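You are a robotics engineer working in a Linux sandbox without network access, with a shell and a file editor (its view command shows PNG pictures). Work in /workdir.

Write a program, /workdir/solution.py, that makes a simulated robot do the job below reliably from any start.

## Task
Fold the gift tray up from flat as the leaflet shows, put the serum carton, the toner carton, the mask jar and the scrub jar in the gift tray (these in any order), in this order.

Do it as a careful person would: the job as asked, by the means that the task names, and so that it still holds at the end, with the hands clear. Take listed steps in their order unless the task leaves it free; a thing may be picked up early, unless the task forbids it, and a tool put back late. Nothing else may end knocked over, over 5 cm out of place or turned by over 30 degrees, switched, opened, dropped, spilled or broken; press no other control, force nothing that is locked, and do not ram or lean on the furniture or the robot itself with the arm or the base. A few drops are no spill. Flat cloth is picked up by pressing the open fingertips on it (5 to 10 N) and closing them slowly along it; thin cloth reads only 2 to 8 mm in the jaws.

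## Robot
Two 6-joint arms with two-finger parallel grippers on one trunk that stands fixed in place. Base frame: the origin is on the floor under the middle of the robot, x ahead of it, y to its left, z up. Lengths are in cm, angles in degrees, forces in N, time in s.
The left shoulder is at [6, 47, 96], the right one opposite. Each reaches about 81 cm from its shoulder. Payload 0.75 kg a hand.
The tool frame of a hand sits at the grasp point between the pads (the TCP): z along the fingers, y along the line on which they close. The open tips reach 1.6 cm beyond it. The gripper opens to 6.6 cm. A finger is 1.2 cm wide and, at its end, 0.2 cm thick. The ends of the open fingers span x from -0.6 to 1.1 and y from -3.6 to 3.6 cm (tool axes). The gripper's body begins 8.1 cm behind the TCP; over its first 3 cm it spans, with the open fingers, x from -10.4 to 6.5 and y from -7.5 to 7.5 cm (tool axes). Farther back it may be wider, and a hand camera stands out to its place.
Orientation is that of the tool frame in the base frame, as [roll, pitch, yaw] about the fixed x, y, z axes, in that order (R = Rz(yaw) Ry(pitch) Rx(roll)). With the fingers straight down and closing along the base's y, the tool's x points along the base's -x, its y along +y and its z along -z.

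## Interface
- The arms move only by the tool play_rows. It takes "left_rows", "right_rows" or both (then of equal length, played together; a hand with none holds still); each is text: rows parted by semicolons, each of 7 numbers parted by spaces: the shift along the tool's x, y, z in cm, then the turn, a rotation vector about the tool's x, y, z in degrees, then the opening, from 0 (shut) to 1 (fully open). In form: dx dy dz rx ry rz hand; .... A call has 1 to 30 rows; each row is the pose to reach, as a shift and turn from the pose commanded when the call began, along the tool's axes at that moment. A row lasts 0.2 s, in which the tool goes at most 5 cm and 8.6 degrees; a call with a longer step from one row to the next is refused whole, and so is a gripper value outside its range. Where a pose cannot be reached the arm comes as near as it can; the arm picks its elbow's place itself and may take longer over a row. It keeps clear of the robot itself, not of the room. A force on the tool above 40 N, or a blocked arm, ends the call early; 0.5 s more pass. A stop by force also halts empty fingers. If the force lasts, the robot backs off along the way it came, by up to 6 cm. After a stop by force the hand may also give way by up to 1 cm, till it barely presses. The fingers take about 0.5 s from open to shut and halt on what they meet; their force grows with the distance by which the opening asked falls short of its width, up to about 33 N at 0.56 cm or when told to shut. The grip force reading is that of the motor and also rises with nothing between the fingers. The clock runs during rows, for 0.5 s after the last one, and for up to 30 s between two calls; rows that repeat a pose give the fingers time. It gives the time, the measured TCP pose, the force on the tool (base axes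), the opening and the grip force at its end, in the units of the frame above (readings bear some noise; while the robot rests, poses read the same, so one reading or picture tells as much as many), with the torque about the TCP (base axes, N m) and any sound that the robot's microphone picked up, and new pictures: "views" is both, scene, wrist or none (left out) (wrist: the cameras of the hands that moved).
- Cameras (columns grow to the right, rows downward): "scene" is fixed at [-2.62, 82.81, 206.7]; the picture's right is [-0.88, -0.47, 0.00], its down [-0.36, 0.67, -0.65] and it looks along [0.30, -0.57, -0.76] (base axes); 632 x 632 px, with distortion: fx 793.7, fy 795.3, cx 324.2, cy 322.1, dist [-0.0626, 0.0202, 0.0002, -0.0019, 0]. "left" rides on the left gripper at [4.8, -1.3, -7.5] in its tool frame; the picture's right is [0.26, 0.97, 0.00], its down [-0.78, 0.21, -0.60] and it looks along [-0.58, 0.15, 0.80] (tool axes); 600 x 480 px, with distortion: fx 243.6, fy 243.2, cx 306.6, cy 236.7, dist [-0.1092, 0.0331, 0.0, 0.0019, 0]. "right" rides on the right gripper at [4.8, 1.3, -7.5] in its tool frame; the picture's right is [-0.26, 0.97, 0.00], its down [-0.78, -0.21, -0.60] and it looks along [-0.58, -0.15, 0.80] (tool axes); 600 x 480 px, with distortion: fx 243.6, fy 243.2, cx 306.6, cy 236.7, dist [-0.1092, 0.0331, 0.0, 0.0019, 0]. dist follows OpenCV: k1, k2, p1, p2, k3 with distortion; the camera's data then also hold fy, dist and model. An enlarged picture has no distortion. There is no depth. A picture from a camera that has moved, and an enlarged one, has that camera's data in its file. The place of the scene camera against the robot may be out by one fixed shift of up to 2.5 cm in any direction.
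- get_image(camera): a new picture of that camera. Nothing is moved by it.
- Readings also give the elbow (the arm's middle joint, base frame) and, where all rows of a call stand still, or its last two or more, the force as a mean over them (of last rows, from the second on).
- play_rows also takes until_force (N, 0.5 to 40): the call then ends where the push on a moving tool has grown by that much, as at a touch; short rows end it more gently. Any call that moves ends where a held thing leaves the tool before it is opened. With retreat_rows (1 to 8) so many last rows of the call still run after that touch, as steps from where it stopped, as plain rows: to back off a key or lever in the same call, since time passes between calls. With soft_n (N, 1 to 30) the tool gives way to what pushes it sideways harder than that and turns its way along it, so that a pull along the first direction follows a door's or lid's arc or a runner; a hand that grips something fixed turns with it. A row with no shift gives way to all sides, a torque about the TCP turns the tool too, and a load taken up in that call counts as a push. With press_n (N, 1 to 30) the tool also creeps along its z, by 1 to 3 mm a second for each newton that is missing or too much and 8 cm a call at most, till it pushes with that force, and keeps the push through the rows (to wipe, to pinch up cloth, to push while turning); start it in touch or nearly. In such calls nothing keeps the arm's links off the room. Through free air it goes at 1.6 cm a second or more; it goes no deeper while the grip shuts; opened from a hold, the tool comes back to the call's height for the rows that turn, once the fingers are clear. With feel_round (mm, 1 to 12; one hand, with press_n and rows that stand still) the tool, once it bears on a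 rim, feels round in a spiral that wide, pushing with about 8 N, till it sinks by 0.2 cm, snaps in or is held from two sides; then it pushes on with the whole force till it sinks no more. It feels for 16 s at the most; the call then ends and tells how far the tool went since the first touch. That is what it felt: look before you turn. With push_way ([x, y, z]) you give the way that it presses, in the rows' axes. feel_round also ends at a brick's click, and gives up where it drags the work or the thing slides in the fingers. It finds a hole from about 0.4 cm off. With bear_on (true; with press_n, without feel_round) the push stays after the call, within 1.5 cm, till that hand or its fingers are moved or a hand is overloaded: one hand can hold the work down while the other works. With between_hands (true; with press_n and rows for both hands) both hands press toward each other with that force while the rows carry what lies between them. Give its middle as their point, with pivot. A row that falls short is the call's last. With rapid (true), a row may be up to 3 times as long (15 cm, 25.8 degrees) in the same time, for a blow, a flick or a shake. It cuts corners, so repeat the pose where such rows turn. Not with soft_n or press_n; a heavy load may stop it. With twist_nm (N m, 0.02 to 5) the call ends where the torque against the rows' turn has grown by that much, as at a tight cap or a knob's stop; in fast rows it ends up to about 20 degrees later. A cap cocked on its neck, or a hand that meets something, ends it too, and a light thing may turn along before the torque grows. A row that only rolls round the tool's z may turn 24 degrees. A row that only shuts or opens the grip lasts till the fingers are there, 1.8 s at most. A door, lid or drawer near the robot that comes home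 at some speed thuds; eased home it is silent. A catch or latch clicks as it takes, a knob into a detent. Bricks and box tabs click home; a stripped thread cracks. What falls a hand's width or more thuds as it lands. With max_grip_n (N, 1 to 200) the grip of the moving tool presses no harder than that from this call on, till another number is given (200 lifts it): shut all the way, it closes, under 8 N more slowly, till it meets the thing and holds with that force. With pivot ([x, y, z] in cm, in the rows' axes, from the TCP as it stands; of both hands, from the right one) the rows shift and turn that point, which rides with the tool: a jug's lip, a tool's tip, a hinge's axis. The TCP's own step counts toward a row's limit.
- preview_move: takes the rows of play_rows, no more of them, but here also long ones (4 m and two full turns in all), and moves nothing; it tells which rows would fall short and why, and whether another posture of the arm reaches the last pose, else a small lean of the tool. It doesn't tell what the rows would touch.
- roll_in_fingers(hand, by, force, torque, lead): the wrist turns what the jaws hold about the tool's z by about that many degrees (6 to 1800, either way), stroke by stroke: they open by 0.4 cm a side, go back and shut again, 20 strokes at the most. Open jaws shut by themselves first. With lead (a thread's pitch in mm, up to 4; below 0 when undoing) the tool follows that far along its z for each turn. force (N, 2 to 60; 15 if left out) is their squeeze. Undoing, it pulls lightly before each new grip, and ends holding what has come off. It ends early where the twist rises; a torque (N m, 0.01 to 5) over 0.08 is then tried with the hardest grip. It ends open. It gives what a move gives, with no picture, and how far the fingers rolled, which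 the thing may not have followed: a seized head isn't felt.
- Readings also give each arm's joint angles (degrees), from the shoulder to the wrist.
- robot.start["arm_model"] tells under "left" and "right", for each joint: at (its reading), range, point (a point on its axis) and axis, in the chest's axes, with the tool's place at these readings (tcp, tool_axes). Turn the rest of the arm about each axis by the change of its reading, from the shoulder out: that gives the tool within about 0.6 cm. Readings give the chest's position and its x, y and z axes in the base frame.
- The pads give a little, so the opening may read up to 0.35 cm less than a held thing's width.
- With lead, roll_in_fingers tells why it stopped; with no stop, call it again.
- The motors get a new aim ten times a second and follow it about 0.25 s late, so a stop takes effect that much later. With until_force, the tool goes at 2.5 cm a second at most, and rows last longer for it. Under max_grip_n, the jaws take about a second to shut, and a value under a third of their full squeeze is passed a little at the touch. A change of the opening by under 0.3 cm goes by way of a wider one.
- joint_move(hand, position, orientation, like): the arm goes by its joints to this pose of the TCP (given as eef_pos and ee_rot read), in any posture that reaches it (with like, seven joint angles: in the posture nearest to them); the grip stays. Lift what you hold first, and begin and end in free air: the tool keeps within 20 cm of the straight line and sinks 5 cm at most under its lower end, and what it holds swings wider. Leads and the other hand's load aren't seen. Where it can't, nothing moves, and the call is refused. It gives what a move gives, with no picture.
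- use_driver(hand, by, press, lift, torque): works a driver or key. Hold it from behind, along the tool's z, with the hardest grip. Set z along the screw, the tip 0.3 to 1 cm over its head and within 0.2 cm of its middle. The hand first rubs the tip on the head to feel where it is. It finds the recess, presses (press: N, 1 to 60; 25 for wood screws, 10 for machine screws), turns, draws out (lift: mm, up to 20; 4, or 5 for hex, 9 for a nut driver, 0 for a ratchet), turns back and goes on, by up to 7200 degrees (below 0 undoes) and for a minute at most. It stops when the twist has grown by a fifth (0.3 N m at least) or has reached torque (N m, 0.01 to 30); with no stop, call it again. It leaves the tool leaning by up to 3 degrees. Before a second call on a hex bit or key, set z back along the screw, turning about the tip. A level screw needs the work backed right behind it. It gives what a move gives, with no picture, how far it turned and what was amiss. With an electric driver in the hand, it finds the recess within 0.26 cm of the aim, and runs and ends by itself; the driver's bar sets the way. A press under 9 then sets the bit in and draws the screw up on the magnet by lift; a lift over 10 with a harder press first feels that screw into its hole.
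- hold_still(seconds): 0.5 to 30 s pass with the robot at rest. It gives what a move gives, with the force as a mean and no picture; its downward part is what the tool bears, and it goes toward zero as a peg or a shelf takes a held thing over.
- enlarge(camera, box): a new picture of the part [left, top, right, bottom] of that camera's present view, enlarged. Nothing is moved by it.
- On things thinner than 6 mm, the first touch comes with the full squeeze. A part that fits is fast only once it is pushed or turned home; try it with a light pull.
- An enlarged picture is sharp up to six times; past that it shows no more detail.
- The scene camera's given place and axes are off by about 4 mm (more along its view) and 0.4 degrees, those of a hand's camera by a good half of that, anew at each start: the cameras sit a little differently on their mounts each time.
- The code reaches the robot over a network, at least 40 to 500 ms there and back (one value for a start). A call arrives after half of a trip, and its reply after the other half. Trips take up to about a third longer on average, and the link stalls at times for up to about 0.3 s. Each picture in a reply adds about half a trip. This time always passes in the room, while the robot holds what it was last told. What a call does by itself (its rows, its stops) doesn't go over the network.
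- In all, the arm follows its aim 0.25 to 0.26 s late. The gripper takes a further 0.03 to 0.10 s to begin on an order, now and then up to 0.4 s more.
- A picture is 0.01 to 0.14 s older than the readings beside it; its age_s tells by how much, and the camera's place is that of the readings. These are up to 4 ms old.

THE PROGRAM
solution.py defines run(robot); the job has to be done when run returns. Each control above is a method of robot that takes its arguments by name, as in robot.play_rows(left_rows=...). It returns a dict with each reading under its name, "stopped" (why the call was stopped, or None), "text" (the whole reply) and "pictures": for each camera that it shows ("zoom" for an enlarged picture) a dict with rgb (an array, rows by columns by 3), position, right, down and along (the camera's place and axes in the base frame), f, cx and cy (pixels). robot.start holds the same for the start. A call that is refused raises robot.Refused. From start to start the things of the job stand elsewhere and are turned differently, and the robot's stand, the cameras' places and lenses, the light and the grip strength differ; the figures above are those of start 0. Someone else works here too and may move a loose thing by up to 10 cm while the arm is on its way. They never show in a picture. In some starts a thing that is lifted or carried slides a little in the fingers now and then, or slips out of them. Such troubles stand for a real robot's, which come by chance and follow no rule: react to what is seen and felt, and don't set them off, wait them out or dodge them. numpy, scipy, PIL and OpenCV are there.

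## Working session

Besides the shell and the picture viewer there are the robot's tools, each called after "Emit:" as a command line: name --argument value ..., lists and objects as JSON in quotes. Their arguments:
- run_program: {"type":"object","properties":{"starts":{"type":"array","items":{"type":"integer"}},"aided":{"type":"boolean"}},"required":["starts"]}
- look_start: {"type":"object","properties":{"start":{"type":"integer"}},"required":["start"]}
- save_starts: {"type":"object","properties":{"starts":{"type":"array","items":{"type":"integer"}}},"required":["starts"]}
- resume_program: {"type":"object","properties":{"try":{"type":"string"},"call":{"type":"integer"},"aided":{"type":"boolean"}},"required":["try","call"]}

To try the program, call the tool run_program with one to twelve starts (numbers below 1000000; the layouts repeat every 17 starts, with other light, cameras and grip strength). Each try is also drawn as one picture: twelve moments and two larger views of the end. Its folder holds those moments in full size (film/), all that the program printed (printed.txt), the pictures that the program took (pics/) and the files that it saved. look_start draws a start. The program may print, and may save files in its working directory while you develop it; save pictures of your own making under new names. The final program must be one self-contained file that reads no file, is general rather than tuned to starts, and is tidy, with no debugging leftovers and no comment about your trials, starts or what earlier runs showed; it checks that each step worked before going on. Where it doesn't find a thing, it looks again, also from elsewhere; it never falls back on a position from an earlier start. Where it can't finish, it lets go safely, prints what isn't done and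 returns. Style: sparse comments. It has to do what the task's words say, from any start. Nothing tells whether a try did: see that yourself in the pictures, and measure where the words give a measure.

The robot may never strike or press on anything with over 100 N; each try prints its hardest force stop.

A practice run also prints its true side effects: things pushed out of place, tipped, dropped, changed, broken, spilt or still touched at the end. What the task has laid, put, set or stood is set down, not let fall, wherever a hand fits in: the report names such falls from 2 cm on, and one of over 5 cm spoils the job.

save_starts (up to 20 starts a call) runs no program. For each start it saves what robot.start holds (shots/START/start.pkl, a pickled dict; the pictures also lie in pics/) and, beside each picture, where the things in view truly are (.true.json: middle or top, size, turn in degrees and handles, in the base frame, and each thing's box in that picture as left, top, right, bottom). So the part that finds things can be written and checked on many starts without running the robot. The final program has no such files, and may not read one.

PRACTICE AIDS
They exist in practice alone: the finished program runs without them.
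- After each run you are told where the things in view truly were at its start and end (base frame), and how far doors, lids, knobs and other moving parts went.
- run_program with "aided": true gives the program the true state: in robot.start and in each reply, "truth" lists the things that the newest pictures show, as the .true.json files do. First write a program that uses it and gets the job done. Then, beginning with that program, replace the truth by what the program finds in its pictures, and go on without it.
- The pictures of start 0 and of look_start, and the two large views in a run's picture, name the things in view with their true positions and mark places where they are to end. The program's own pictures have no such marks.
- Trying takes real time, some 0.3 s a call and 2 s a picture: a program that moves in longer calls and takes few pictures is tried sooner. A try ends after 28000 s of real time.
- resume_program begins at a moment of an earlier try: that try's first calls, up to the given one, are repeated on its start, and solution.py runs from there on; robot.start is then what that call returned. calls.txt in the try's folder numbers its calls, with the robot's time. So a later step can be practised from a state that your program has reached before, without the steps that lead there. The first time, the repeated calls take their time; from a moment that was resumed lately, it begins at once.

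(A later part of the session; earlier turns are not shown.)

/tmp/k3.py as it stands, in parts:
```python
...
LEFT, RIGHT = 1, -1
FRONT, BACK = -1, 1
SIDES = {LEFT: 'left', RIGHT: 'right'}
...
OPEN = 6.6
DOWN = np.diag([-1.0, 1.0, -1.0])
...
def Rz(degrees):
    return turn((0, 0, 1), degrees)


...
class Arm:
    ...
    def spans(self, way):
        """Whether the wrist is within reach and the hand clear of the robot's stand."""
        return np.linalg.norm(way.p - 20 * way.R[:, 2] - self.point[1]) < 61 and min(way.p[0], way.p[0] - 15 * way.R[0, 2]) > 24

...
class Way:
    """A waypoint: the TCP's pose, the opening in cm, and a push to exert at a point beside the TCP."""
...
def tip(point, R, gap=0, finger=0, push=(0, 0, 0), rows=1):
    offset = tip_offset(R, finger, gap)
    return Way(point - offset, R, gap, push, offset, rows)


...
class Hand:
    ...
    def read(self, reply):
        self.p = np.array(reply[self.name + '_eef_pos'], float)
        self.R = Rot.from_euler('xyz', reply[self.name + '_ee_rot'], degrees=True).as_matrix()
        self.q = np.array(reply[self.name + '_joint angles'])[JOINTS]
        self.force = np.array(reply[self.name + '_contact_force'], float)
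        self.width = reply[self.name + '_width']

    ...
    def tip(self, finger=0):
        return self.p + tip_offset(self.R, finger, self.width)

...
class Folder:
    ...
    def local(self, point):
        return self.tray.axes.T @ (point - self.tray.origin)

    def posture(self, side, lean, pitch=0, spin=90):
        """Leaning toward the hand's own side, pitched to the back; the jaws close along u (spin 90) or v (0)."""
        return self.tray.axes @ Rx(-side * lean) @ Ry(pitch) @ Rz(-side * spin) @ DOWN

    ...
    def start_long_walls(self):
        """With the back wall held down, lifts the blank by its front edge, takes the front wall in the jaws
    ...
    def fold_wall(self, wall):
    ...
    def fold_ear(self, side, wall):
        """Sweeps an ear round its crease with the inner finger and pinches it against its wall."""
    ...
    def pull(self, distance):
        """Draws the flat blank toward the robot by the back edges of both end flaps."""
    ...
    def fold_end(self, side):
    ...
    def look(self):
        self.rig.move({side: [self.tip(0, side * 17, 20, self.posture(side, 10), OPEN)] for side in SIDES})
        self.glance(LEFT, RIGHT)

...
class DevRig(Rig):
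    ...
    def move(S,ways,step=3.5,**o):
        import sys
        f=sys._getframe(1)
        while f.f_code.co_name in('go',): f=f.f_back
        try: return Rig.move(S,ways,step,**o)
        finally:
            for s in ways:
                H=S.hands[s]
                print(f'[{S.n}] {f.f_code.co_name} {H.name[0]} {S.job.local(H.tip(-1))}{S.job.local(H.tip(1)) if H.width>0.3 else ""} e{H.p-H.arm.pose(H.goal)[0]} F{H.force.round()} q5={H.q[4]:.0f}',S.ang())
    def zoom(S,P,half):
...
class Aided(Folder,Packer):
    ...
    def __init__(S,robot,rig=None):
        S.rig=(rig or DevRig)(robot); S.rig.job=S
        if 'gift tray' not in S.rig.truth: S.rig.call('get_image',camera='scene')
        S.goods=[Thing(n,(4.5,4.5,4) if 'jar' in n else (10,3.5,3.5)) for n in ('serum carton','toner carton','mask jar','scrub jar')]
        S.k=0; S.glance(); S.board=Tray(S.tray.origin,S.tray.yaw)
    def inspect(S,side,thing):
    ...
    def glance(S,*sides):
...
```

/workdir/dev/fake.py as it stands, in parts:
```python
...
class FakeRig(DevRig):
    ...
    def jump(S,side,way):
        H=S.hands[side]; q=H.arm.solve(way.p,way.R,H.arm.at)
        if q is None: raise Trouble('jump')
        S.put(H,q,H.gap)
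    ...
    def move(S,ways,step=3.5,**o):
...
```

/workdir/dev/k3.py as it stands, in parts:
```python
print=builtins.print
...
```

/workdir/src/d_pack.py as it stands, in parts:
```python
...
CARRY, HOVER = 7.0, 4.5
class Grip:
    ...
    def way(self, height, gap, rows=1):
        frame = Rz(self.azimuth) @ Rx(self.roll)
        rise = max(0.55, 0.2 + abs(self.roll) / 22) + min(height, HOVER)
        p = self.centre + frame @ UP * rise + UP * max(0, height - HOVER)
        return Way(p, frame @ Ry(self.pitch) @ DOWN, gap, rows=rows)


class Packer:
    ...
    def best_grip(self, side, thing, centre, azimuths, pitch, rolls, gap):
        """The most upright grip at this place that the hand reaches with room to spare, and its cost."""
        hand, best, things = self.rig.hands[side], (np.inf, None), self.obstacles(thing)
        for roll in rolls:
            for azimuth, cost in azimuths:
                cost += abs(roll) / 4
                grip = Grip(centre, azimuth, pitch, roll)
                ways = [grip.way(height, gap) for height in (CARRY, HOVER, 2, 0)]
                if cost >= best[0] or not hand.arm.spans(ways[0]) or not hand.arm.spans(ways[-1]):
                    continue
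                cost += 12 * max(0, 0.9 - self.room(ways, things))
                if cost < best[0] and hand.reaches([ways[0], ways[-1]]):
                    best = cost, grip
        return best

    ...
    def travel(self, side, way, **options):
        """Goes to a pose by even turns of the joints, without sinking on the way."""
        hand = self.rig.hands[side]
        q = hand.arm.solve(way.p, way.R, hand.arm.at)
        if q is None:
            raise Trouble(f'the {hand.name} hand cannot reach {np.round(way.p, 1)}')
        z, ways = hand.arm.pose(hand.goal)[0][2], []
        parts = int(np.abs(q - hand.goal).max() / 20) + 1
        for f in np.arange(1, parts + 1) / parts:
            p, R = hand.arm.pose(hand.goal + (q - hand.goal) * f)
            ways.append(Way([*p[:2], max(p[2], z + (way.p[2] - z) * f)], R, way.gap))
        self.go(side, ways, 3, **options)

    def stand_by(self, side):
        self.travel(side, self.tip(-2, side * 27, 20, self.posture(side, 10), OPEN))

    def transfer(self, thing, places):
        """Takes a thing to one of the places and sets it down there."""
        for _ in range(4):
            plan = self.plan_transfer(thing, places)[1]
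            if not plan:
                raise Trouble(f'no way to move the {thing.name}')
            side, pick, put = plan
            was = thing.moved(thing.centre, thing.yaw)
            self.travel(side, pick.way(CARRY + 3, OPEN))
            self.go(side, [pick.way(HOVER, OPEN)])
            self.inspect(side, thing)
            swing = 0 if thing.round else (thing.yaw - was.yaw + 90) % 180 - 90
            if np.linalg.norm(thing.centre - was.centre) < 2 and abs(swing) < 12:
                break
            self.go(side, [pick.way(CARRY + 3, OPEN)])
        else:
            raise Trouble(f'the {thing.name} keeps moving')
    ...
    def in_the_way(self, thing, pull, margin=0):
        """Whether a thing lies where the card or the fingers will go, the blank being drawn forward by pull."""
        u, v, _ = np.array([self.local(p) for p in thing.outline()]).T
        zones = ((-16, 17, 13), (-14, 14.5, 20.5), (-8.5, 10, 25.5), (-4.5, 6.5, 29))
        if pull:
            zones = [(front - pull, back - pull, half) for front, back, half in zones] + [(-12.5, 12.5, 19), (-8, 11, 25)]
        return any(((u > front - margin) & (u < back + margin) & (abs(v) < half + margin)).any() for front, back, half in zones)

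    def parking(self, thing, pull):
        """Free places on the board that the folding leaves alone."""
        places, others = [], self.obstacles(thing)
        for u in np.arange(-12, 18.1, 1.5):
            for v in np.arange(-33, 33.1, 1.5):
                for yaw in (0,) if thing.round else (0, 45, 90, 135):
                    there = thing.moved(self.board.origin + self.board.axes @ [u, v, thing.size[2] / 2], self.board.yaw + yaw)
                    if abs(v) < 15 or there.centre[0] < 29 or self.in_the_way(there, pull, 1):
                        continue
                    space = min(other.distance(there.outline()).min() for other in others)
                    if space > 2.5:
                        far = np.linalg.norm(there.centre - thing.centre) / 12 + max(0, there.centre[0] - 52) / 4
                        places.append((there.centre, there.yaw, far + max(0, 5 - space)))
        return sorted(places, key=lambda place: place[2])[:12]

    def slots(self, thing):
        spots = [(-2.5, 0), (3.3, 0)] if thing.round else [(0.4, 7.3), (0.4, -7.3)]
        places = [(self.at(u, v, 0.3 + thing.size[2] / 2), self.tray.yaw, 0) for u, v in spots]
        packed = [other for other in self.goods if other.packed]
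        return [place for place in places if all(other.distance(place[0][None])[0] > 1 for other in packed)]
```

```bash
cd /workdir; python3 - <<'E'
s=open('src/a_kin.py').read()
s=s.replace("self.point[1]) < 61 and","self.point[1]) < 59.3 and")
open('src/a_kin.py','w').write(s)
s=open('src/d_pack.py').read()
s=s.replace("for height in (CARRY, HOVER, 2, 0)]","for height in (CARRY + 2, HOVER, 2, 0)]").replace("CARRY + 3","CARRY + 2")
s=s.replace("""        self.travel(side, self.tip(-2, side * 27, 20, self.posture(side, 10), OPEN))""","""        self.travel(side, Way([36, side * 38, self.tray.origin[2] + 22], Rz(-side * 45) @ DOWN, OPEN))""")
s=s.replace("""            self.travel(side, pick.way(CARRY + 2, OPEN))
""","""            self.stand_by(-side)
            self.travel(side, pick.way(CARRY + 2, OPEN))
""")
s=s.replace("""        z, ways = hand.arm""","""        if np.abs(q - hand.goal).max() < 1 and hand.gap == way.gap:
            return
        z, ways = hand.arm""")
s=s.replace("if abs(v) < 15 or there","if v * thing.side < 15 or there")
open('src/d_pack.py','w').write(s)
s=open('dev/aid.py').read()
s=s.replace("        S.k=0; S.glance();","        for g,sd in zip(S.goods,(1,-1,1,-1)): g.side=sd\n        S.k=0; S.glance();")
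s=s.replace("{S.job.local(H.tip(1)) if H.width>0.3 else \"\"}","{S.job.local(H.tip(1)) if H.width>0.3 else \"\"} w{H.width:.2f}")
open('dev/aid.py','w').write(s)
E
cat > dev/e33.py <<'E'
import traceback
def run(robot):
    try: main(robot)
    except Exception: print(traceback.format_exc()); builtins.print(traceback.format_exc()[-300:])
def main(robot):
    Aided.PICS=True
    S=Aided(robot)
    for s in SIDES: S.rig.jump(s,S.tip(0,s*17,20,S.posture(s,10)))
    S.look()
    S.rig.move({s:[S.tip(2,s*30,20,S.posture(s,0),OPEN)] for s in SIDES}); S.glance(LEFT,RIGHT)
    x=S.tray.origin[0]; pull=np.clip(x-40,4.6,8.85) if x>42.5 else 0
    def goods(): print('goods',*[(g.name[:3],S.local(g.centre),round(g.yaw)) for g in S.goods])
    for g in S.goods:
        if S.in_the_way(g,pull):
            goods(); S.transfer(g,S.parking(g,pull))
    S.look(); goods()
    if pull:
        S.pull(pull); S.look()
    S.start_long_walls()
    for w in (FRONT,BACK):
        S.look(); S.fold_wall(w)
    for s in (-1,1):
        for w in (FRONT,BACK):
            S.look(); S.fold_ear(s,w)
    for s in (-1,1):
        S.look(); S.fold_end(s)
    S.look()
    for g in sorted(S.goods,key=lambda g:(not g.round, g.side*S.tray.origin[1]>0)):
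        goods(); S.transfer(g,S.slots(g)); g.packed=True
    S.look(); goods()
E
cat src/a_kin.py src/b_model.py src/c_fold.py src/d_pack.py dev/res7.py dev/aid.py dev/fake.py dev/k3.py > /tmp/k3.py; (python3 /tmp/k3.py "range(9)" > /tmp/a.txt & python3 /tmp/k3.py "range(9,17)" > /tmp/b.txt; wait); cat > /tmp/f.py <<'E'
import sys,re
t=sys.stdin.read().replace('\n          low',' low')
for l in t.split('\n'):
    m=re.search(r'cost +([\d.]+).*low\s*\[\s*([\d.]+)\s+([\d.]+)\s+([\d.]+)',l)
    if not m or float(m[1])>4 or float(m[2])<4 or float(m[3])<14 or float(m[4])<23: print(re.sub(' +',' ',l))
E
cat /tmp/a.txt /tmp/b.txt | python3 /tmp/f.py; RES=7 ./mk2 dev/e33.py
```

```text
0 [51.9 1.5] 8.85
1 [45.1 3.4] 5.100000000000001
2 [50. 5.8] 8.85
3 [50. -3.4] 8.85
 pack serum carton left cost 6.4 from [67. 19.8] az 68 pitch 0 roll -21 to [0.4 7.3] az 359 roll 0 t=0.5 low [26.1 55.7 32.7]
4 [39.2 6.1] 0
 park scrub jar right cost 4.1 from [57.7 -3.8] az 20 pitch -28 roll 0 to [ 13.5 -24. ] az 22 roll 0 t=0.7 low [30. 21.9 32.5]
 pack serum carton left cost 1.3 from [29. 41.6] az 84 pitch 0 roll 0 to [0.4 7.3] az 2 roll 0 t=0.2 low [35.3 24.3 21.2]
5 [39.6 -3.1] 0
6 [46.1 -2.9] 6.100000000000001
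 pack toner carton right cost 6.2 from [ 63. -16.7] az 83 pitch -20 roll -7 to [ 0.4 -7.3] az 2 roll -6 t=1.1 low [30.7 47.4 32.2]
7 [38.6 -2.1] 0
8 [39.5 7. ] 0
 park scrub jar right cost 4.7 from [57.3 -3.8] az 20 pitch -28 roll 0 to [ 7.5 -33. ] az 0 roll 0 t=1.1 low [29.9 19.4 32.5]
9 [ 40.9 -10.8] 0
 park toner carton right cost 5.0 from [ 57.3 -13.1] az 77 pitch -20 roll 0 to [ 10.5 -30. ] az 47 roll 0 t=1.2 low [38.4 31.2 32.5]
 pack mask jar right cost 2.4 from [27.7 11.8] az 300 pitch 20 roll 0 to [-2.5 0. ] az 322 roll 0 t=3.7 low [17.3 63.7 21.2]
 pack scrub jar right cost 0.0 from [ 28. -43.3] az 0 pitch 0 roll 0 to [ 3.3 -0. ] az 2 roll 0 t=0.4 low [32.7 23.7 21.4]
 pack serum carton left cost 6.5 from [49.4 23.9] az 82 pitch -28 roll 0 to [0.4 7.3] az 2 roll 0 t=1.1 low [19. 61.3 29.5]
10 [39.9 2.4] 0
 park scrub jar right cost 5.4 from [57.8 -2.9] az 40 pitch -28 roll 0 to [ 4.5 -33. ] az 59 roll 0 t=0.7 low [30.5 22. 32.5]
11 [40.8 -5.7] 0
 park serum carton left cost 4.5 from [58. 13.9] az 62 pitch 10 roll -7 to [13.5 27. ] az 92 roll 0 t=1.1 low [41.9 55.3 32.5]
 pack mask jar left cost 2.5 from [30.9 31. ] az 340 pitch -28 roll 0 to [3.3 0. ] az 342 roll 0 t=2.3 low [18.1 8.6 17.1]
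12 [39.4 7.7] 0
 pack scrub jar right cost 3.2 from [ 31.9 -29.3] az 0 pitch -20 roll 0 to [-2.5 -0. ] az 1 roll 6 t=3.3 low [16.8 16.5 21.6]
13 [39. -5.] 0
 park toner carton right cost 10.6 from [57.4 -1.2] az 312 pitch 0 roll 28 to [ 13.5 -27. ] az 271 roll 0 t=1.4 low [31.4 44.8 32.5]
 pack mask jar left cost 2.0 from [30.1 36.4] az 20 pitch -20 roll 0 to [-2.5 -0. ] az 1 roll 0 t=1.8 low [17.9 18.6 19.2]
14 [45.8 -4.2] 5.799999999999997
15 [46.1 6.9] 6.100000000000001
16 [43.8 -9.3] 4.6
 pack mask jar left cost 4.7 from [31.8 21.2] az 0 pitch -20 roll 0 to [-2.5 0. ] az 1 roll -12 t=3.1 low [16.7 24.7 21.5]
```

Emit:
run_program --starts '[13,3,9,4,6,0]' --aided true

```text
start 13: the program ran to its end; ended at 541 s after 283 calls; force stops 0; side effects: none; picture: runs/059_start13/film.png
truly, at the start (base frame, cm): gift tray middle [39.0, -5.0, 74.9], turned -89.0 degrees; serum carton middle [43.3, 32.0, 76.4], turned -35.0 degrees; gift tray inside top [39.4, -5.0, 75.1], turned -89.0 degrees; toner carton middle [57.4, -1.2, 76.5], turned 132.0 degrees; mask jar middle [30.1, 36.4, 76.0], turned -174.0 degrees; scrub jar middle [31.5, -32.0, 76.8], turned -93.0 degrees; gift tray left front ear middle [29.2, 10.3, 74.9], turned to 0.0 degrees (shut 90.0, open 0.0); gift tray front wall middle [29.3, -5.1, 74.9], turned to 0.0 degrees (shut 90.0, open 0.0); gift tray right front ear middle [29.7, -20.6, 74.9], turned to 0.0 degrees (shut 90.0, open 0.0); gift tray left outer wall middle [38.8, 10.1, 74.9], turned to 0.0 degrees (shut 90.0, open 0.0); gift tray left wall top middle [38.8, 13.0, 74.9], turned to 0.0 degrees (shut 90.0, open 0.0); gift tray left inner wall middle [38.8, 15.9, 74.9], turned to 0.0 degrees (shut 90.0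, open 0.0); gift tray right outer wall middle [39.2, -20.2, 74.9], turned to 0.0 degrees (shut 90.0, open 0.0); blue work board middle [41.0, -5.0, 74.4], turned -89.0 degrees; gift tray right wall top middle [39.3, -23.1, 74.9], turned to 0.0 degrees (shut 90.0, open 0.0); gift tray right inner wall middle [39.3, -25.9, 74.9], turned to 0.0 degrees (shut 90.0, open 0.0)
truly, at the end (base frame, cm): gift tray middle [40.9, -5.0, 74.9], turned -93.0 degrees; serum carton middle [41.5, 1.7, 76.8], turned -5.0 degrees; gift tray inside top [41.3, -5.0, 75.1], turned -93.0 degrees; toner carton middle [40.6, -12.4, 76.8], turned 177.0 degrees; mask jar middle [38.2, -5.7, 77.1], turned 162.0 degrees; scrub jar middle [44.0, -5.2, 77.1], turned -95.0 degrees; gift tray right wall top middle [40.4, -17.2, 80.0], turned to 92.7 degrees (shut 90.0, open 0.0); gift tray right outer wall middle [40.4, -17.6, 77.5], turned to 89.4 degrees (shut 90.0, open 0.0); gift tray left back ear middle [45.7, 8.2, 77.3], turned to 68.8 degrees (shut 90.0, open 0.0); gift tray right inner wall middle [40.4, -16.8, 77.5], turned to 86.5 degrees (shut 90.0, open 0.0); gift tray left inner wall middle [41.9, 15.6, 76.0], turned to 26.0 degrees (shut 90.0, open 0.0); gift tray left wall top middle [41.8, 13.0, 75.0], turned to -0.7 degrees (shut 90.0, open 0.0); gift tray left outer wall middle [41.7, 10.2, 75.0], turned to 0.2 degrees (shut 90.0, open 0.0); gift tray right front ear middle [30.7, -19.8, 75.8], turned to 14.4 degrees (shut 90.0, open 0.0); gift tray left front ear middle [32.1, 10.9, 75.0], turned to 0.0 degrees (shut 90.0, open 0.0); gift tray back wall middle [48.0, -5.3, 77.5], turned to 91.5 degrees (shut 90.0, open 0.0)
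truly, parts that move: gift tray left front ear turns from 90 (shut) to 0 (open) degrees: 0 at the start, -0.1 to 0 on the way, 0 at the end; gift tray front wall turns from 90 (shut) to 0 (open) degrees: 0 at the start, 0 to 2.2 on the way, 0.4 at the end; gift tray right front ear turns from 90 (shut) to 0 (open) degrees: 0 at the start, 0 to 34.2 on the way, 14.4 at the end; gift tray left outer wall turns from 90 (shut) to 0 (open) degrees: 0 at the start, 0 to 0.7 on the way, 0.2 at the end; gift tray left wall top turns from 90 (shut) to 0 (open) degrees: 0 at the start, -0.7 to 11.4 on the way, -0.7 at the end; gift tray left inner wall turns from 90 (shut) to 0 (open) degrees: 0 at the start, 0 to 60.9 on the way, 26 at the end; gift tray right outer wall turns from 90 (shut) to 0 (open) degrees: 0 at the start, 0 to 90.6 on the way, 89.4 at the end; gift tray right wall top turns from 90 (shut) to 0 (open) degrees: 0 at the start, 0 to 99.5 on the way, 92.7 at the end

start 3: the program ran to its end; ended at 159 s after 84 calls; force stops 1, the hardest at 40 N; side effects: gift tray is still touched; gift tray back is still touched; picture: runs/059_start3/film.png
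truly, at the start (base frame, cm): gift tray middle [50.0, -3.4, 74.9], turned -91.0 degrees; serum carton middle [67.0, 19.8, 76.5], turned 68.0 degrees; gift tray inside top [50.4, -3.4, 75.1], turned -91.0 degrees; toner carton middle [61.5, -32.8, 76.5], turned 122.0 degrees; mask jar middle [41.1, 29.2, 76.8], turned 154.0 degrees; scrub jar middle [37.4, -32.6, 76.8], turned -24.0 degrees; gift tray left front ear middle [40.7, 12.2, 74.9], turned to 0.0 degrees (shut 90.0, open 0.0); gift tray front wall middle [40.3, -3.2, 74.9], turned to 0.0 degrees (shut 90.0, open 0.0); gift tray left outer wall middle [50.3, 11.8, 74.9], turned to 0.0 degrees (shut 90.0, open 0.0); gift tray left wall top middle [50.4, 14.6, 74.9], turned to 0.0 degrees (shut 90.0, open 0.0); gift tray left inner wall middle [50.4, 17.5, 74.9], turned to 0.0 degrees (shut 90.0, open 0.0); blue work board middle [52.0, -3.4, 74.4], turned -91.0 degrees; gift tray left back ear middle [59.9, 11.8, 74.9], turned to 0.0 degrees (shut 90.0, open 0.0); gift tray right front ear middle [40.1, -18.6, 74.9], turned to 0.0 degrees (shut 90.0, open 0.0); gift tray back wall middle [59.7, -3.6, 74.9], turned to 0.0 degrees (shut 90.0, open 0.0); gift tray right outer wall middle [49.7, -18.5, 74.9], turned to 0.0 degrees (shut 90.0, open 0.0)
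truly, at the end (base frame, cm): gift tray middle [41.9, -3.2, 74.9], turned -92.0 degrees; serum carton middle [67.1, 19.8, 76.5], turned 68.0 degrees; gift tray inside top [42.3, -3.2, 75.1], turned -92.0 degrees; toner carton middle [52.4, -36.6, 76.5], turned 134.0 degrees; mask jar middle [41.1, 29.2, 76.8], turned 154.0 degrees; scrub jar middle [37.5, -36.3, 76.8], turned -26.0 degrees; gift tray front wall middle [34.9, -3.0, 77.5], turned to 95.1 degrees (shut 90.0, open 0.0); gift tray back wall middle [46.9, -3.4, 76.4], turned to 146.7 degrees (shut 90.0, open 0.0); gift tray right back ear middle [47.5, -18.2, 77.8], turned to -35.1 degrees (shut 90.0, open 0.0); gift tray right outer wall middle [41.4, -18.3, 75.0], turned to 0.0 degrees (shut 90.0, open 0.0); blue work board middle [52.1, -3.4, 74.4], turned -91.0 degrees; gift tray right wall top middle [41.3, -21.2, 75.0], turned to -0.0 degrees (shut 90.0, open 0.0); gift tray left outer wall middle [42.4, 12.0, 74.9], turned to 0.0 degrees (shut 90.0, open 0.0); gift tray left front ear middle [33.2, 11.6, 77.6], turned to -44.1 degrees (shut 90.0, open 0.0); gift tray right front ear middle [32.2, -17.4, 77.6], turned to -44.1 degrees (shut 90.0, open 0.0); gift tray right inner wall middle [41.2, -24.0, 75.0], turned to -0.0 degrees (shut 90.0, open 0.0)
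truly, parts that move: gift tray left front ear turns from 90 (shut) to 0 (open) degrees: 0 at the start, -78.9 to 1.4 on the way, -44.1 at the end; gift tray front wall turns from 90 (shut) to 0 (open) degrees: 0 at the start, -1.4 to 161.2 on the way, 95.1 at the end; gift tray left outer wall turns from 90 (shut) to 0 (open) degrees: 0 at the start, 0 to 2.4 on the way, 0 at the end; gift tray left wall top turns from 90 (shut) to 0 (open) degrees: 0 at the start, 0 to 0 on the way, -0 at the end; gift tray left inner wall turns from 90 (shut) to 0 (open) degrees: 0 at the start, 0 to 0 on the way, 0 at the end; gift tray left back ear turns from 90 (shut) to 0 (open) degrees: 0 at the start, 0 to 0.2 on the way, 0.2 at the end; gift tray right front ear turns from 90 (shut) to 0 (open) degrees: 0 at the start, -78.9 to 1.1 on the way, -44.1 at the end; gift tray back wall turns from 90 (shut) to 0 (open) degrees: 0 at the start, -0.1 to 147 on the way, 146.7 at the end
tep,**o)
                ~~~~~~~~^^^^^^^^^^^^^^^^^
  File "solution.py", line 256, in move
    raise Trouble(stopped)
<run_path>.Trouble: stopped in row 21 (right hand): the force on the tool passed its limit at 40 N (the readings are from after the stop); the commanded pose is now the measured one

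start 9: the program ran to its end; ended at 503 s after 268 calls; force stops 0; side effects: none; picture: runs/059_start9/film.png
truly, at the start (base frame, cm): gift tray middle [40.9, -10.8, 74.9], turned -88.0 degrees; serum carton middle [49.4, 23.9, 76.5], turned 82.0 degrees; gift tray inside top [41.3, -10.8, 75.1], turned -88.0 degrees; toner carton middle [57.3, -13.1, 76.5], turned 77.0 degrees; mask jar middle [27.7, 11.8, 76.8], turned 101.0 degrees; scrub jar middle [28.0, -43.3, 76.8], turned -46.0 degrees; gift tray left front ear middle [30.8, 4.3, 74.9], turned to 0.0 degrees (shut 90.0, open 0.0); gift tray right front ear middle [32.0, -26.6, 74.9], turned to 0.0 degrees (shut 90.0, open 0.0); gift tray right outer wall middle [41.5, -25.9, 74.9], turned to 0.0 degrees (shut 90.0, open 0.0); gift tray right wall top middle [41.6, -28.8, 74.9], turned to 0.0 degrees (shut 90.0, open 0.0); gift tray right inner wall middle [41.7, -31.6, 74.9], turned to 0.0 degrees (shut 90.0, open 0.0); gift tray front wall middle [31.2, -11.2, 74.9], turned to 0.0 degrees (shut 90.0, open 0.0); gift tray left wall top middle [40.3, 7.2, 74.9], turned to 0.0 degrees (shut 90.0, open 0.0); gift tray left outer wall middle [40.4, 4.4, 74.9], turned to 0.0 degrees (shut 90.0, open 0.0); gift tray left inner wall middle [40.2, 10.1, 74.9], turned to 0.0 degrees (shut 90.0, open 0.0); blue work board middle [42.9, -10.7, 74.4], turned -88.0 degrees
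truly, at the end (base frame, cm): gift tray middle [30.9, -10.9, 74.9], turned -126.0 degrees; serum carton middle [35.6, -4.4, 76.8], turned -36.0 degrees; gift tray inside top [31.3, -11.2, 75.1], turned -126.0 degrees; toner carton middle [27.1, -16.9, 76.8], turned -37.0 degrees; mask jar middle [29.0, -8.8, 77.1], turned 66.0 degrees; scrub jar middle [33.4, -12.6, 77.1], turned -82.0 degrees; gift tray left inner wall middle [41.2, 3.3, 80.4], turned to 0.7 degrees (shut 90.0, open 0.0); gift tray right wall top middle [23.7, -20.9, 80.0], turned to 92.5 degrees (shut 90.0, open 0.0); gift tray left wall top middle [41.0, 3.0, 77.6], turned to 55.9 degrees (shut 90.0, open 0.0); gift tray right outer wall middle [23.5, -21.1, 77.5], turned to 89.5 degrees (shut 90.0, open 0.0); gift tray right inner wall middle [24.0, -20.5, 77.5], turned to 86.7 degrees (shut 90.0, open 0.0); gift tray left front ear middle [34.9, 1.2, 77.4], turned to 92.0 degrees (shut 90.0, open 0.0); gift tray left back ear middle [41.2, -3.4, 77.3], turned to 91.8 degrees (shut 90.0, open 0.0); gift tray right front ear middle [20.6, -18.5, 77.4], turned to 89.6 degrees (shut 90.0, open 0.0); gift tray left outer wall middle [39.7, 1.1, 76.1], turned to 26.3 degrees (shut 90.0, open 0.0); blue work board middle [43.1, -10.8, 74.4], turned -88.0 degrees
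truly, parts that move: gift tray left front ear turns from 90 (shut) to 0 (open) degrees: 0 at the start, -78.9 to 172 on the way, 92 at the end; gift tray right front ear turns from 90 (shut) to 0 (open) degrees: 0 at the start, -78.9 to 169.4 on the way, 89.6 at the end; gift tray right outer wall turns from 90 (shut) to 0 (open) degrees: 0 at the start, 0 to 90.5 on the way, 89.5 at the end; gift tray right wall top turns from 90 (shut) to 0 (open) degrees: 0 at the start, 0 to 99.2 on the way, 92.5 at the end; gift tray right inner wall turns from 90 (shut) to 0 (open) degrees: 0 at the start, 0 to 110.8 on the way, 86.7 at the end; gift tray front wall turns from 90 (shut) to 0 (open) degrees: 0 at the start, 0 to 161.2 on the way, 90.4 at the end; gift tray left wall top turns from 90 (shut) to 0 (open) degrees: 0 at the start, 0 to 104.4 on the way, 55.9 at the end; gift tray left outer wall turns from 90 (shut) to 0 (open) degrees: 0 at the start, -0.2 to 90.6 on the way, 26.3 at the end

start 4: the program ran to its end; ended at 83 s after 47 calls; force stops 1, the hardest at 45 N; side effects: none; picture: runs/059_start4/film.png
truly, at the start (base frame, cm): gift tray middle [39.2, 6.1, 74.9], turned -88.0 degrees; serum carton middle [29.0, 41.6, 76.5], turned 84.0 degrees; gift tray inside top [39.6, 6.1, 75.1], turned -88.0 degrees; toner carton middle [32.0, -27.8, 76.5], turned -112.0 degrees; mask jar middle [55.9, 26.7, 76.8], turned 121.0 degrees; scrub jar middle [57.7, -3.8, 76.8], turned -161.0 degrees; gift tray left inner wall middle [38.7, 27.0, 74.9], turned to 0.0 degrees (shut 90.0, open 0.0); gift tray left wall top middle [38.8, 24.2, 74.9], turned to 0.0 degrees (shut 90.0, open 0.0); gift tray left outer wall middle [38.8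, 21.3, 74.9], turned to 0.0 degrees (shut 90.0, open 0.0); gift tray left back ear middle [48.4, 21.8, 74.9], turned to 0.0 degrees (shut 90.0, open 0.0); gift tray left front ear middle [29.2, 21.3, 74.9], turned to 0.0 degrees (shut 90.0, open 0.0); gift tray right front ear middle [30.1, -9.5, 74.9], turned to 0.0 degrees (shut 90.0, open 0.0); gift tray right outer wall middle [39.6, -9.0, 74.9], turned to 0.0 degrees (shut 90.0, open 0.0); gift tray front wall middle [29.5, 5.9, 74.9], turned to 0.0 degrees (shut 90.0, open 0.0); gift tray right wall top middle [39.7, -11.9, 74.9], turned to 0.0 degrees (shut 90.0, open 0.0); blue work board middle [41.2, 6.2, 74.4], turned -88.0 degrees
truly, at the end (base frame, cm): gift tray middle [39.5, 6.0, 74.9], turned -88.0 degrees; serum carton middle [29.0, 41.6, 76.5], turned 84.0 degrees; gift tray inside top [39.9, 6.0, 75.1], turned -88.0 degrees; toner carton middle [32.1, -27.8, 76.5], turned -112.0 degrees; mask jar middle [55.9, 26.7, 76.8], turned 121.0 degrees; scrub jar middle [53.2, -17.3, 76.8], turned -159.0 degrees; blue work board middle [41.3, 6.2, 74.4], turned -88.0 degrees; gift tray back wall middle [49.2, 6.3, 75.0], turned to 0.0 degrees (shut 90.0, open 0.0); gift tray front wall middle [29.8, 5.7, 75.0], turned to 0.2 degrees (shut 90.0, open 0.0); gift tray left outer wall middle [39.0, 21.1, 75.0], turned to 0.0 degrees (shut 90.0, open 0.0); gift tray left back ear middle [48.6, 21.7, 75.0], turned to 0.1 degrees (shut 90.0, open 0.0); gift tray right outer wall middle [40.0, -9.2, 75.0], turned to 0.1 degrees (shut 90.0, open 0.0); gift tray left wall top middle [38.9, 24.0, 75.0], turned to -0.0 degrees (shut 90.0, open 0.0); gift tray left front ear middle [29.4, 21.1, 75.0], turned to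 0.0 degrees (shut 90.0, open 0.0); gift tray right back ear middle [49.6, -9.1, 75.0], turned to 0.6 degrees (shut 90.0, open 0.0); gift tray right wall top middle [40.1, -12.1, 75.0], turned to -0.0 degrees (shut 90.0, open 0.0)
truly, parts that move: gift tray left inner wall turns from 90 (shut) to 0 (open) degrees: 0 at the start, 0 to 0 on the way, -0 at the end; gift tray left wall top turns from 90 (shut) to 0 (open) degrees: 0 at the start, 0 to 0 on the way, -0 at the end; gift tray left outer wall turns from 90 (shut) to 0 (open) degrees: 0 at the start, 0 to 0 on the way, 0 at the end; gift tray left back ear turns from 90 (shut) to 0 (open) degrees: 0 at the start, 0 to 0.1 on the way, 0.1 at the end; gift tray left front ear turns from 90 (shut) to 0 (open) degrees: 0 at the start, 0 to 0 on the way, 0 at the end; gift tray right front ear turns from 90 (shut) to 0 (open) degrees: 0 at the start, 0 to 0 on the way, -0 at the end; gift tray right outer wall turns from 90 (shut) to 0 (open) degrees: 0 at the start, 0 to 0.1 on the way, 0.1 at the end; gift tray front wall turns from 90 (shut) to 0 (open) degrees: 0 at the start, 0 to 0.2 on the way, 0.2 at the end
,step,**o)
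                ~~~~~~~~^^^^^^^^^^^^^^^^^
  File "solution.py", line 256, in move
    raise Trouble(stopped)
<run_path>.Trouble: stopped in row 3 (left hand): the force on the tool passed its limit at 45 N (the readings are from after the stop); the commanded pose is now the measured one

start 6: the program ran to its end; ended at 155 s after 85 calls; force stops 1, the hardest at 40 N; side effects: gift tray is still touched; gift tray back is still touched; picture: runs/059_start6/film.png
truly, at the start (base frame, cm): gift tray middle [46.1, -2.9, 74.9], turned -88.0 degrees; serum carton middle [55.9, 25.2, 76.5], turned -95.0 degrees; gift tray inside top [46.5, -2.8, 75.1], turned -88.0 degrees; toner carton middle [63.0, -16.7, 76.5], turned -97.0 degrees; mask jar middle [43.8, 24.1, 76.8], turned -99.0 degrees; scrub jar middle [50.7, -37.8, 76.8], turned 113.0 degrees; gift tray right front ear middle [37.0, -18.6, 74.9], turned to 0.0 degrees (shut 90.0, open 0.0); gift tray front wall middle [36.4, -3.2, 74.9], turned to 0.0 degrees (shut 90.0, open 0.0); gift tray right outer wall middle [46.6, -18.0, 74.9], turned to 0.0 degrees (shut 90.0, open 0.0); gift tray right wall top middle [46.7, -20.9, 74.9], turned to 0.0 degrees (shut 90.0, open 0.0); gift tray left front ear middle [36.0, 12.2, 74.9], turned to 0.0 degrees (shut 90.0, open 0.0); gift tray right inner wall middle [46.8, -23.7, 74.9], turned to 0.0 degrees (shut 90.0, open 0.0); blue work board middle [48.1, -2.8, 74.4], turned -88.0 degrees; gift tray left outer wall middle [45.6, 12.3, 74.9], turned to 0.0 degrees (shut 90.0, open 0.0); gift tray left wall top middle [45.5, 15.2, 74.9], turned to 0.0 degrees (shut 90.0, open 0.0); gift tray left inner wall middle [45.4, 18.0, 74.9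], turned to 0.0 degrees (shut 90.0, open 0.0)
truly, at the end (base frame, cm): gift tray middle [40.6, -3.2, 74.9], turned -89.0 degrees; serum carton middle [52.4, 28.8, 76.5], turned -88.0 degrees; gift tray inside top [41.0, -3.2, 75.1], turned -89.0 degrees; toner carton middle [63.1, -16.7, 76.5], turned -97.0 degrees; mask jar middle [43.5, 30.2, 76.8], turned -97.0 degrees; scrub jar middle [50.8, -37.8, 76.8], turned 113.0 degrees; gift tray front wall middle [33.7, -3.3, 77.5], turned to 94.7 degrees (shut 90.0, open 0.0); gift tray back wall middle [45.4, -3.1, 75.9], turned to 158.3 degrees (shut 90.0, open 0.0); gift tray right back ear middle [46.9, -16.2, 78.7], turned to -73.8 degrees (shut 90.0, open 0.0); blue work board middle [48.1, -2.8, 74.4], turned -88.0 degrees; gift tray right outer wall middle [41.0, -18.3, 75.0], turned to 0.0 degrees (shut 90.0, open 0.0); gift tray right wall top middle [41.0, -21.2, 75.0], turned to -0.1 degrees (shut 90.0, open 0.0); gift tray left outer wall middle [40.3, 12.0, 75.0], turned to 0.0 degrees (shut 90.0, open 0.0); gift tray left back ear middle [46.4, 10.1, 78.7], turned to -73.8 degrees (shut 90.0, open 0.0); gift tray left front ear middle [31.2, 11.2, 77.6], turned to -43.7 degrees (shut 90.0, open 0.0); gift tray right front ear middle [31.8, -17.9, 77.6], turned to -43.7 degrees (shut 90.0, open 0.0)
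truly, parts that move: gift tray right front ear turns from 90 (shut) to 0 (open) degrees: 0 at the start, -78.8 to 0.8 on the way, -43.7 at the end; gift tray front wall turns from 90 (shut) to 0 (open) degrees: 0 at the start, -1.8 to 161.1 on the way, 94.7 at the end; gift tray right outer wall turns from 90 (shut) to 0 (open) degrees: 0 at the start, 0 to 2.3 on the way, 0 at the end; gift tray right wall top turns from 90 (shut) to 0 (open) degrees: 0 at the start, -0.1 to 0 on the way, -0.1 at the end; gift tray left front ear turns from 90 (shut) to 0 (open) degrees: 0 at the start, -78.8 to 0.5 on the way, -43.7 at the end; gift tray right inner wall turns from 90 (shut) to 0 (open) degrees: 0 at the start, 0 to 0.1 on the way, 0 at the end; gift tray left outer wall turns from 90 (shut) to 0 (open) degrees: 0 at the start, 0 to 2.6 on the way, 0 at the end; gift tray left wall top turns from 90 (shut) to 0 (open) degrees: 0 at the start, 0 to 0 on the way, -0 at the end
 ~~~~~~~~^^^^^^^^^^^^^^^^^
  File "solution.py", line 256, in move
    raise Trouble(stopped)
<run_path>.Trouble: stopped in row 18 (right hand): the force on the tool passed its limit at 40 N (the readings are from after the stop) (hand on the other arm); the commanded pose is now the measured one

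start 0: the program ran to its end; ended at 94 s after 55 calls; force stops 0; side effects: gift tray is still touched; picture: runs/059_start0/film.png
truly, at the start (base frame, cm): gift tray middle [51.9, 1.5, 74.9], turned -90.0 degrees; serum carton middle [58.6, 28.6, 76.5], turned 174.0 degrees; gift tray inside top [52.3, 1.5, 75.1], turned -90.0 degrees; toner carton middle [66.9, -30.9, 76.5], turned 141.0 degrees; mask jar middle [57.6, 35.8, 76.8], turned 168.0 degrees; scrub jar middle [41.6, -23.2, 76.8], turned 66.0 degrees; gift tray right front ear middle [42.4, -13.9, 74.9], turned to 0.0 degrees (shut 90.0, open 0.0); gift tray front wall middle [42.2, 1.5, 74.9], turned to 0.0 degrees (shut 90.0, open 0.0); gift tray right outer wall middle [52.0, -13.6, 74.9], turned to 0.0 degrees (shut 90.0, open 0.0); gift tray right wall top middle [52.0, -16.5, 74.9], turned to 0.0 degrees (shut 90.0, open 0.0); gift tray right inner wall middle [52.0, -19.4, 74.9], turned to 0.0 degrees (shut 90.0, open 0.0); blue work board middle [53.9, 1.5, 74.4], turned -90.0 degrees; gift tray right back ear middle [61.5, -13.9, 74.9], turned to 0.0 degrees (shut 90.0, open 0.0); gift tray left front ear middle [42.3, 16.9, 74.9], turned to 0.0 degrees (shut 90.0, open 0.0); gift tray back wall middle [61.6, 1.6, 74.9], turned to 0.0 degrees (shut 90.0, open 0.0); gift tray left outer wall middle [51.8, 16.7, 74.9], turned to 0.0 degrees (shut 90.0, open 0.0)
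truly, at the end (base frame, cm): gift tray middle [48.5, 2.5, 74.9], turned -102.0 degrees; serum carton middle [58.6, 28.7, 76.5], turned 174.0 degrees; gift tray inside top [48.9, 2.4, 75.1], turned -102.0 degrees; toner carton middle [66.9, -30.9, 76.5], turned 141.0 degrees; mask jar middle [57.6, 35.9, 76.8], turned 168.0 degrees; scrub jar middle [41.5, -31.5, 76.8], turned 66.0 degrees; blue work board middle [53.9, 1.5, 74.4], turned -90.0 degrees; gift tray back wall middle [57.9, 0.5, 75.7], turned to 16.1 degrees (shut 90.0, open 0.0); gift tray front wall middle [39.7, 4.4, 76.7], turned to 43.9 degrees (shut 90.0, open 0.0); gift tray left outer wall middle [51.7, 17.3, 75.0], turned to 0.5 degrees (shut 90.0, open 0.0); gift tray left back ear middle [61.0, 15.6, 75.6], turned to 0.3 degrees (shut 90.0, open 0.0); gift tray left wall top middle [52.3, 20.1, 75.0], turned to -0.0 degrees (shut 90.0, open 0.0); gift tray left front ear middle [43.1, 19.5, 76.6], turned to -0.5 degrees (shut 90.0, open 0.0); gift tray right outer wall middle [45.3, -12.3, 75.0], turned to 0.5 degrees (shut 90.0, open 0.0); gift tray left inner wall middle [52.9, 22.9, 75.0], turned to 0.0 degrees (shut 90.0, open 0.0); gift tray right back ear middle [54.5, -14.6, 75.6], turned to 0.2 degrees (shut 90.0, open 0.0)
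truly, parts that move: gift tray right front ear turns from 90 (shut) to 0 (open) degrees: 0 at the start, -0.1 to 0 on the way, -0.1 at the end; gift tray front wall turns from 90 (shut) to 0 (open) degrees: 0 at the start, -0.1 to 90.7 on the way, 43.9 at the end; gift tray right outer wall turns from 90 (shut) to 0 (open) degrees: 0 at the start, 0 to 1.8 on the way, 0.5 at the end; gift tray right wall top turns from 90 (shut) to 0 (open) degrees: 0 at the start, -0.1 to 0 on the way, -0.1 at the end; gift tray right inner wall turns from 90 (shut) to 0 (open) degrees: 0 at the start, 0 to 0.1 on the way, 0.1 at the end; gift tray right back ear turns from 90 (shut) to 0 (open) degrees: 0 at the start, 0 to 0.2 on the way, 0.2 at the end; gift tray left front ear turns from 90 (shut) to 0 (open) degrees: 0 at the start, -0.5 to 0 on the way, -0.5 at the end; gift tray back wall turns from 90 (shut) to 0 (open) degrees: 0 at the start, -0.1 to 40.1 on the way, 16.1 at the end
ide].plan(some, step) for side, some in ways.items()}
                               ~~~~~~~~~~~~~~~~~~~~~^^^^^^^^^^^^
  File "solution.py", line 185, in plan
    raise Trouble(f'the {self.name} hand cannot reach {np.round(way.p, 1)}')
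<run_path>.Trouble: the left hand cannot reach [50.4  3.7 76. ]
```

```bash
cd /workdir; echo == 0; W=190 ./pr 059_start0 'pull|glance|>>|long' | head -30; echo == 4;  W=190 ./pr 059_start4 '\[[0-9]+\]|glance|>>' | tail -22
```

```text
== 0
glance 0 T51.9,1.5,0
glance 1 T51.9,1.5,0
glance 3 T51.9,1.5,0
[26] pull l [8 21.1 9.2] w0.01 e[-0.2 0.1 0.2] F[1 0 2.] T51.9,1.5,0
[26] pull r [8.3 -21.2 9 ] w0.00 e[0.1 -0.2 0 ] F[2 1 3.] T51.9,1.5,0
[27] pull l [8 21 2.2] w0.01 e[-0.2 0 0.2] F[1 -1 2.] T51.9,1.5,0
[27] pull r [8.3 -21.1 2.1] w0.00 e[0.1 -0.1 0.1] F[1 0 1.] T51.9,1.5,0
[28] pull l [7.8 21.2 -0.4] w0.01 e[-0.4 0.2 -0.3] F[-8 2 2.] T51.9,1.5,0
[28] pull r [8.1 -21.2 -0.1] w0.00 e[-0.1 -0.2 -0 ] F[-8 -3 6.] T51.9,1.5,0
[29] pull l [-1.9 21.1 -0 ] w0.01 e[0.1 0.1 0.1] F[6 -2 -3.] T48.3,2.5,-13
[29] pull r [-1.8 -21 0.1] w0.00 e[0.3 0 0.2] F[6 3 -3.] T48.3,2.5,-13
[30] pull l [-1.3 20.8 8.9] w0.01 e[0 -0.2 -0.1] F[-1 -0 -4.] T48.2,2.5,-13
[30] pull r [-1.4 -20.9 9.2] w0.00 e[-0 0.1 0.2] F[-0 -0 -3.] T48.2,2.5,-13
glance 4 T48.2,2.5,-13
[38] start_long_walls r [-6.9 -5.8 2.8][-13.4 -5.5 2 ] w6.57 e[-0.2 0.1 -0 ] F[0 1 3.] T48.2,2.5,-13
[39] start_long_walls r [-6.9 -6.3 0.1][-13.4 -6 -0.8] w6.57 e[-0.3 -0.4 -0.6] F[0 -1 2.] T48.2,2.5,-13
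[40] start_long_walls r [-5.3 -6 0.2][-11.8 -6 -1 ] w6.57 e[0.2 -0.4 -0.1] F[-15 -5 7.] T48.3,2.5,-13
[41] start_long_walls r [-4.9 -5.9 3.9][-11.4 -5.9 2.7] w6.57 e[0.2 -0.3 -0.4] F[-11 2 -3.] bw=10 fw=2 T48.5,2.5,-13
[42] start_long_walls r [-1 -5.9 12.5][-7.4 -5.9 11.2] w6.57 e[0 -0.2 -0.3] F[-8 3 -2.] bw=36 fw=8 low=2 T49.8,2.2,-13
[43] start_long_walls r [-6.4 -6.1 2.3][-12.7 -5.5 0.8] w6.59 e[-0.1 0 0 ] F[1 2 2.] bw=9 low=2 T48.5,2.5,-12
[44] start_long_walls r [1.5 -6.3 12.9][-4.8 -5.8 10.7] w6.62 e[-1.5 0.2 -1.5] F[-15 -9 -4.] bw=38 fw=26 low=4 T50.0,2.2,-12
[45] start_long_walls r [-3.9 -5.7 11.4] w0.27 e[-1.9 0.3 -2.4] F[6 12 -7.] bw=40 fw=32 low=4 T50.1,2.2,-12
[46] start_long_walls r [-5 -5.7 7.1] w0.26 e[0.2 -0.2 0.1] F[-9 -7 2.] bw=20 fw=91 low=2 row=2 T48.9,2.5,-12
[47] start_long_walls r [-5 -5.7 8.6][-8.8 -5.3 7.4] w4.00 e[-0.3 0.1 -0 ] F[4 5 -1.] bw=16 fw=44 low=2 row=2 T48.7,2.5,-12
[48] start_long_walls r [-6.6 -6.2 14.5][-10.4 -5.8 13.6] w4.00 e[-0.1 -0.5 0 ] F[0 -1 -3.] bw=16 fw=44 low=2 row=2 T48.7,2.5,-12
glance 5 bw=16 fw=44 T48.5,2.5,-12
== 4
[27] hold l [10.3 -4.9 0.9] w0.00 e[-0.1 0.2 0.7] F[-12 13 20.] T39.2,6.1,2
[28] hold l [10.3 -4.9 0.9] w0.00 e[-0.2 0.1 0.8] F[-6 4 34.] T39.3,6.1,2
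[29] start_long_walls r [-6.8 -9.3 2.9][-13.3 -9 2.1] w6.54 e[-0 0.1 0.1] F[1 0 2.] T39.3,6.1,2
[30] start_long_walls r [-6.8 -9.5 1 ][-13.4 -9.3 0.1] w6.58 e[-0.1 -0.1 0.4] F[-3 -7 18.] T39.3,6.1,2
[31] start_long_walls r [-5.4 -9.3 1.2][-11.9 -9.2 0.1] w6.59 e[0.2 0 0.1] F[-12 -6 7.] T39.3,6.1,2
[32] start_long_walls r [-2.5 -10.4 5.5][-9 -10 4.3] w6.57 e[2.6 -0.9 0.3] F[-0 0 -4.] T39.4,6.0,2
[33] start_long_walls r [1.2 -11 13.4][-5.2 -10.8 12.1] w6.57 e[2.3 -1.5 -0.3] F[-2 -1 -3.] T39.4,6.0,2
[34] start_long_walls r [-6.3 -9.5 2.4][-12.6 -8.9 0.8] w6.57 e[0 0.2 0.1] F[1 1 2.] T39.4,6.0,2
[35] start_long_walls r [3.8 -10.6 15.1][-2.3 -9.8 12.9] w6.57 e[0.9 -0.7 -0.2] F[-5 -6 -1.] T39.5,6.0,2
[36] start_long_walls r [-2.1 -8.9 13.7] w0.00 e[-0.1 0.2 -0.1] F[4 7 -1.] T39.5,6.0,2
[37] start_long_walls r [-5.3 -9.2 7 ] w0.00 e[0 -0.1 -0 ] F[-6 -6 1.] T39.5,6.0,2
[38] start_long_walls r [-4.7 -9.2 8.6][-8.5 -8.8 7.5] w4.00 e[-0 0.1 -0 ] F[3 4 -3.] T39.5,6.0,2
[39] start_long_walls r [-6.6 -9.3 14.3][-10.5 -8.9 13.4] w4.00 e[-0 -0 -0.2] F[-1 0 -3.] T39.5,6.0,2
[40] let_go l [10.5 -5 5.8] w0.00 e[-0.1 -0 -0.2] F[0 -1 -3.] T39.5,6.0,2
[41] look l [-3.3 16.9 20.1][3.3 16.9 20.1] w6.60 e[-0 -0.1 0.1] F[5 -3 0.] T39.5,6.0,2
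[41] look r [3.3 -17.2 19.9][-3.3 -17.2 19.9] w6.54 e[0 -0.2 -0.1] F[-4 -4 -2.] T39.5,6.0,2
glance 4 T39.5,6.0,2
[45] hold l [1.5 1.1 2.4] w0.02 e[-0 0.1 -0.1] F[0 0 2.] T39.5,6.0,2
[46] hold l [1.3 1.3 0.9] w0.02 e[-0.2 0.3 0.6] F[-11 13 22.] T39.5,6.0,2
 >> stopped in row 3 (left hand): the force on the tool passed its limit at 45 N (the readings are from after the stop); the commanded pose is now the measured one
[47] hold l [1.5 1.3 1 ] w0.02 e[0 0 -0.] F[2 -0 -1.] T39.5,6.0,2
 self.go(side, [self.tip(u, v, z - 0.15, ways[0].R, push=(0, 0, -force), rows=3)])
```

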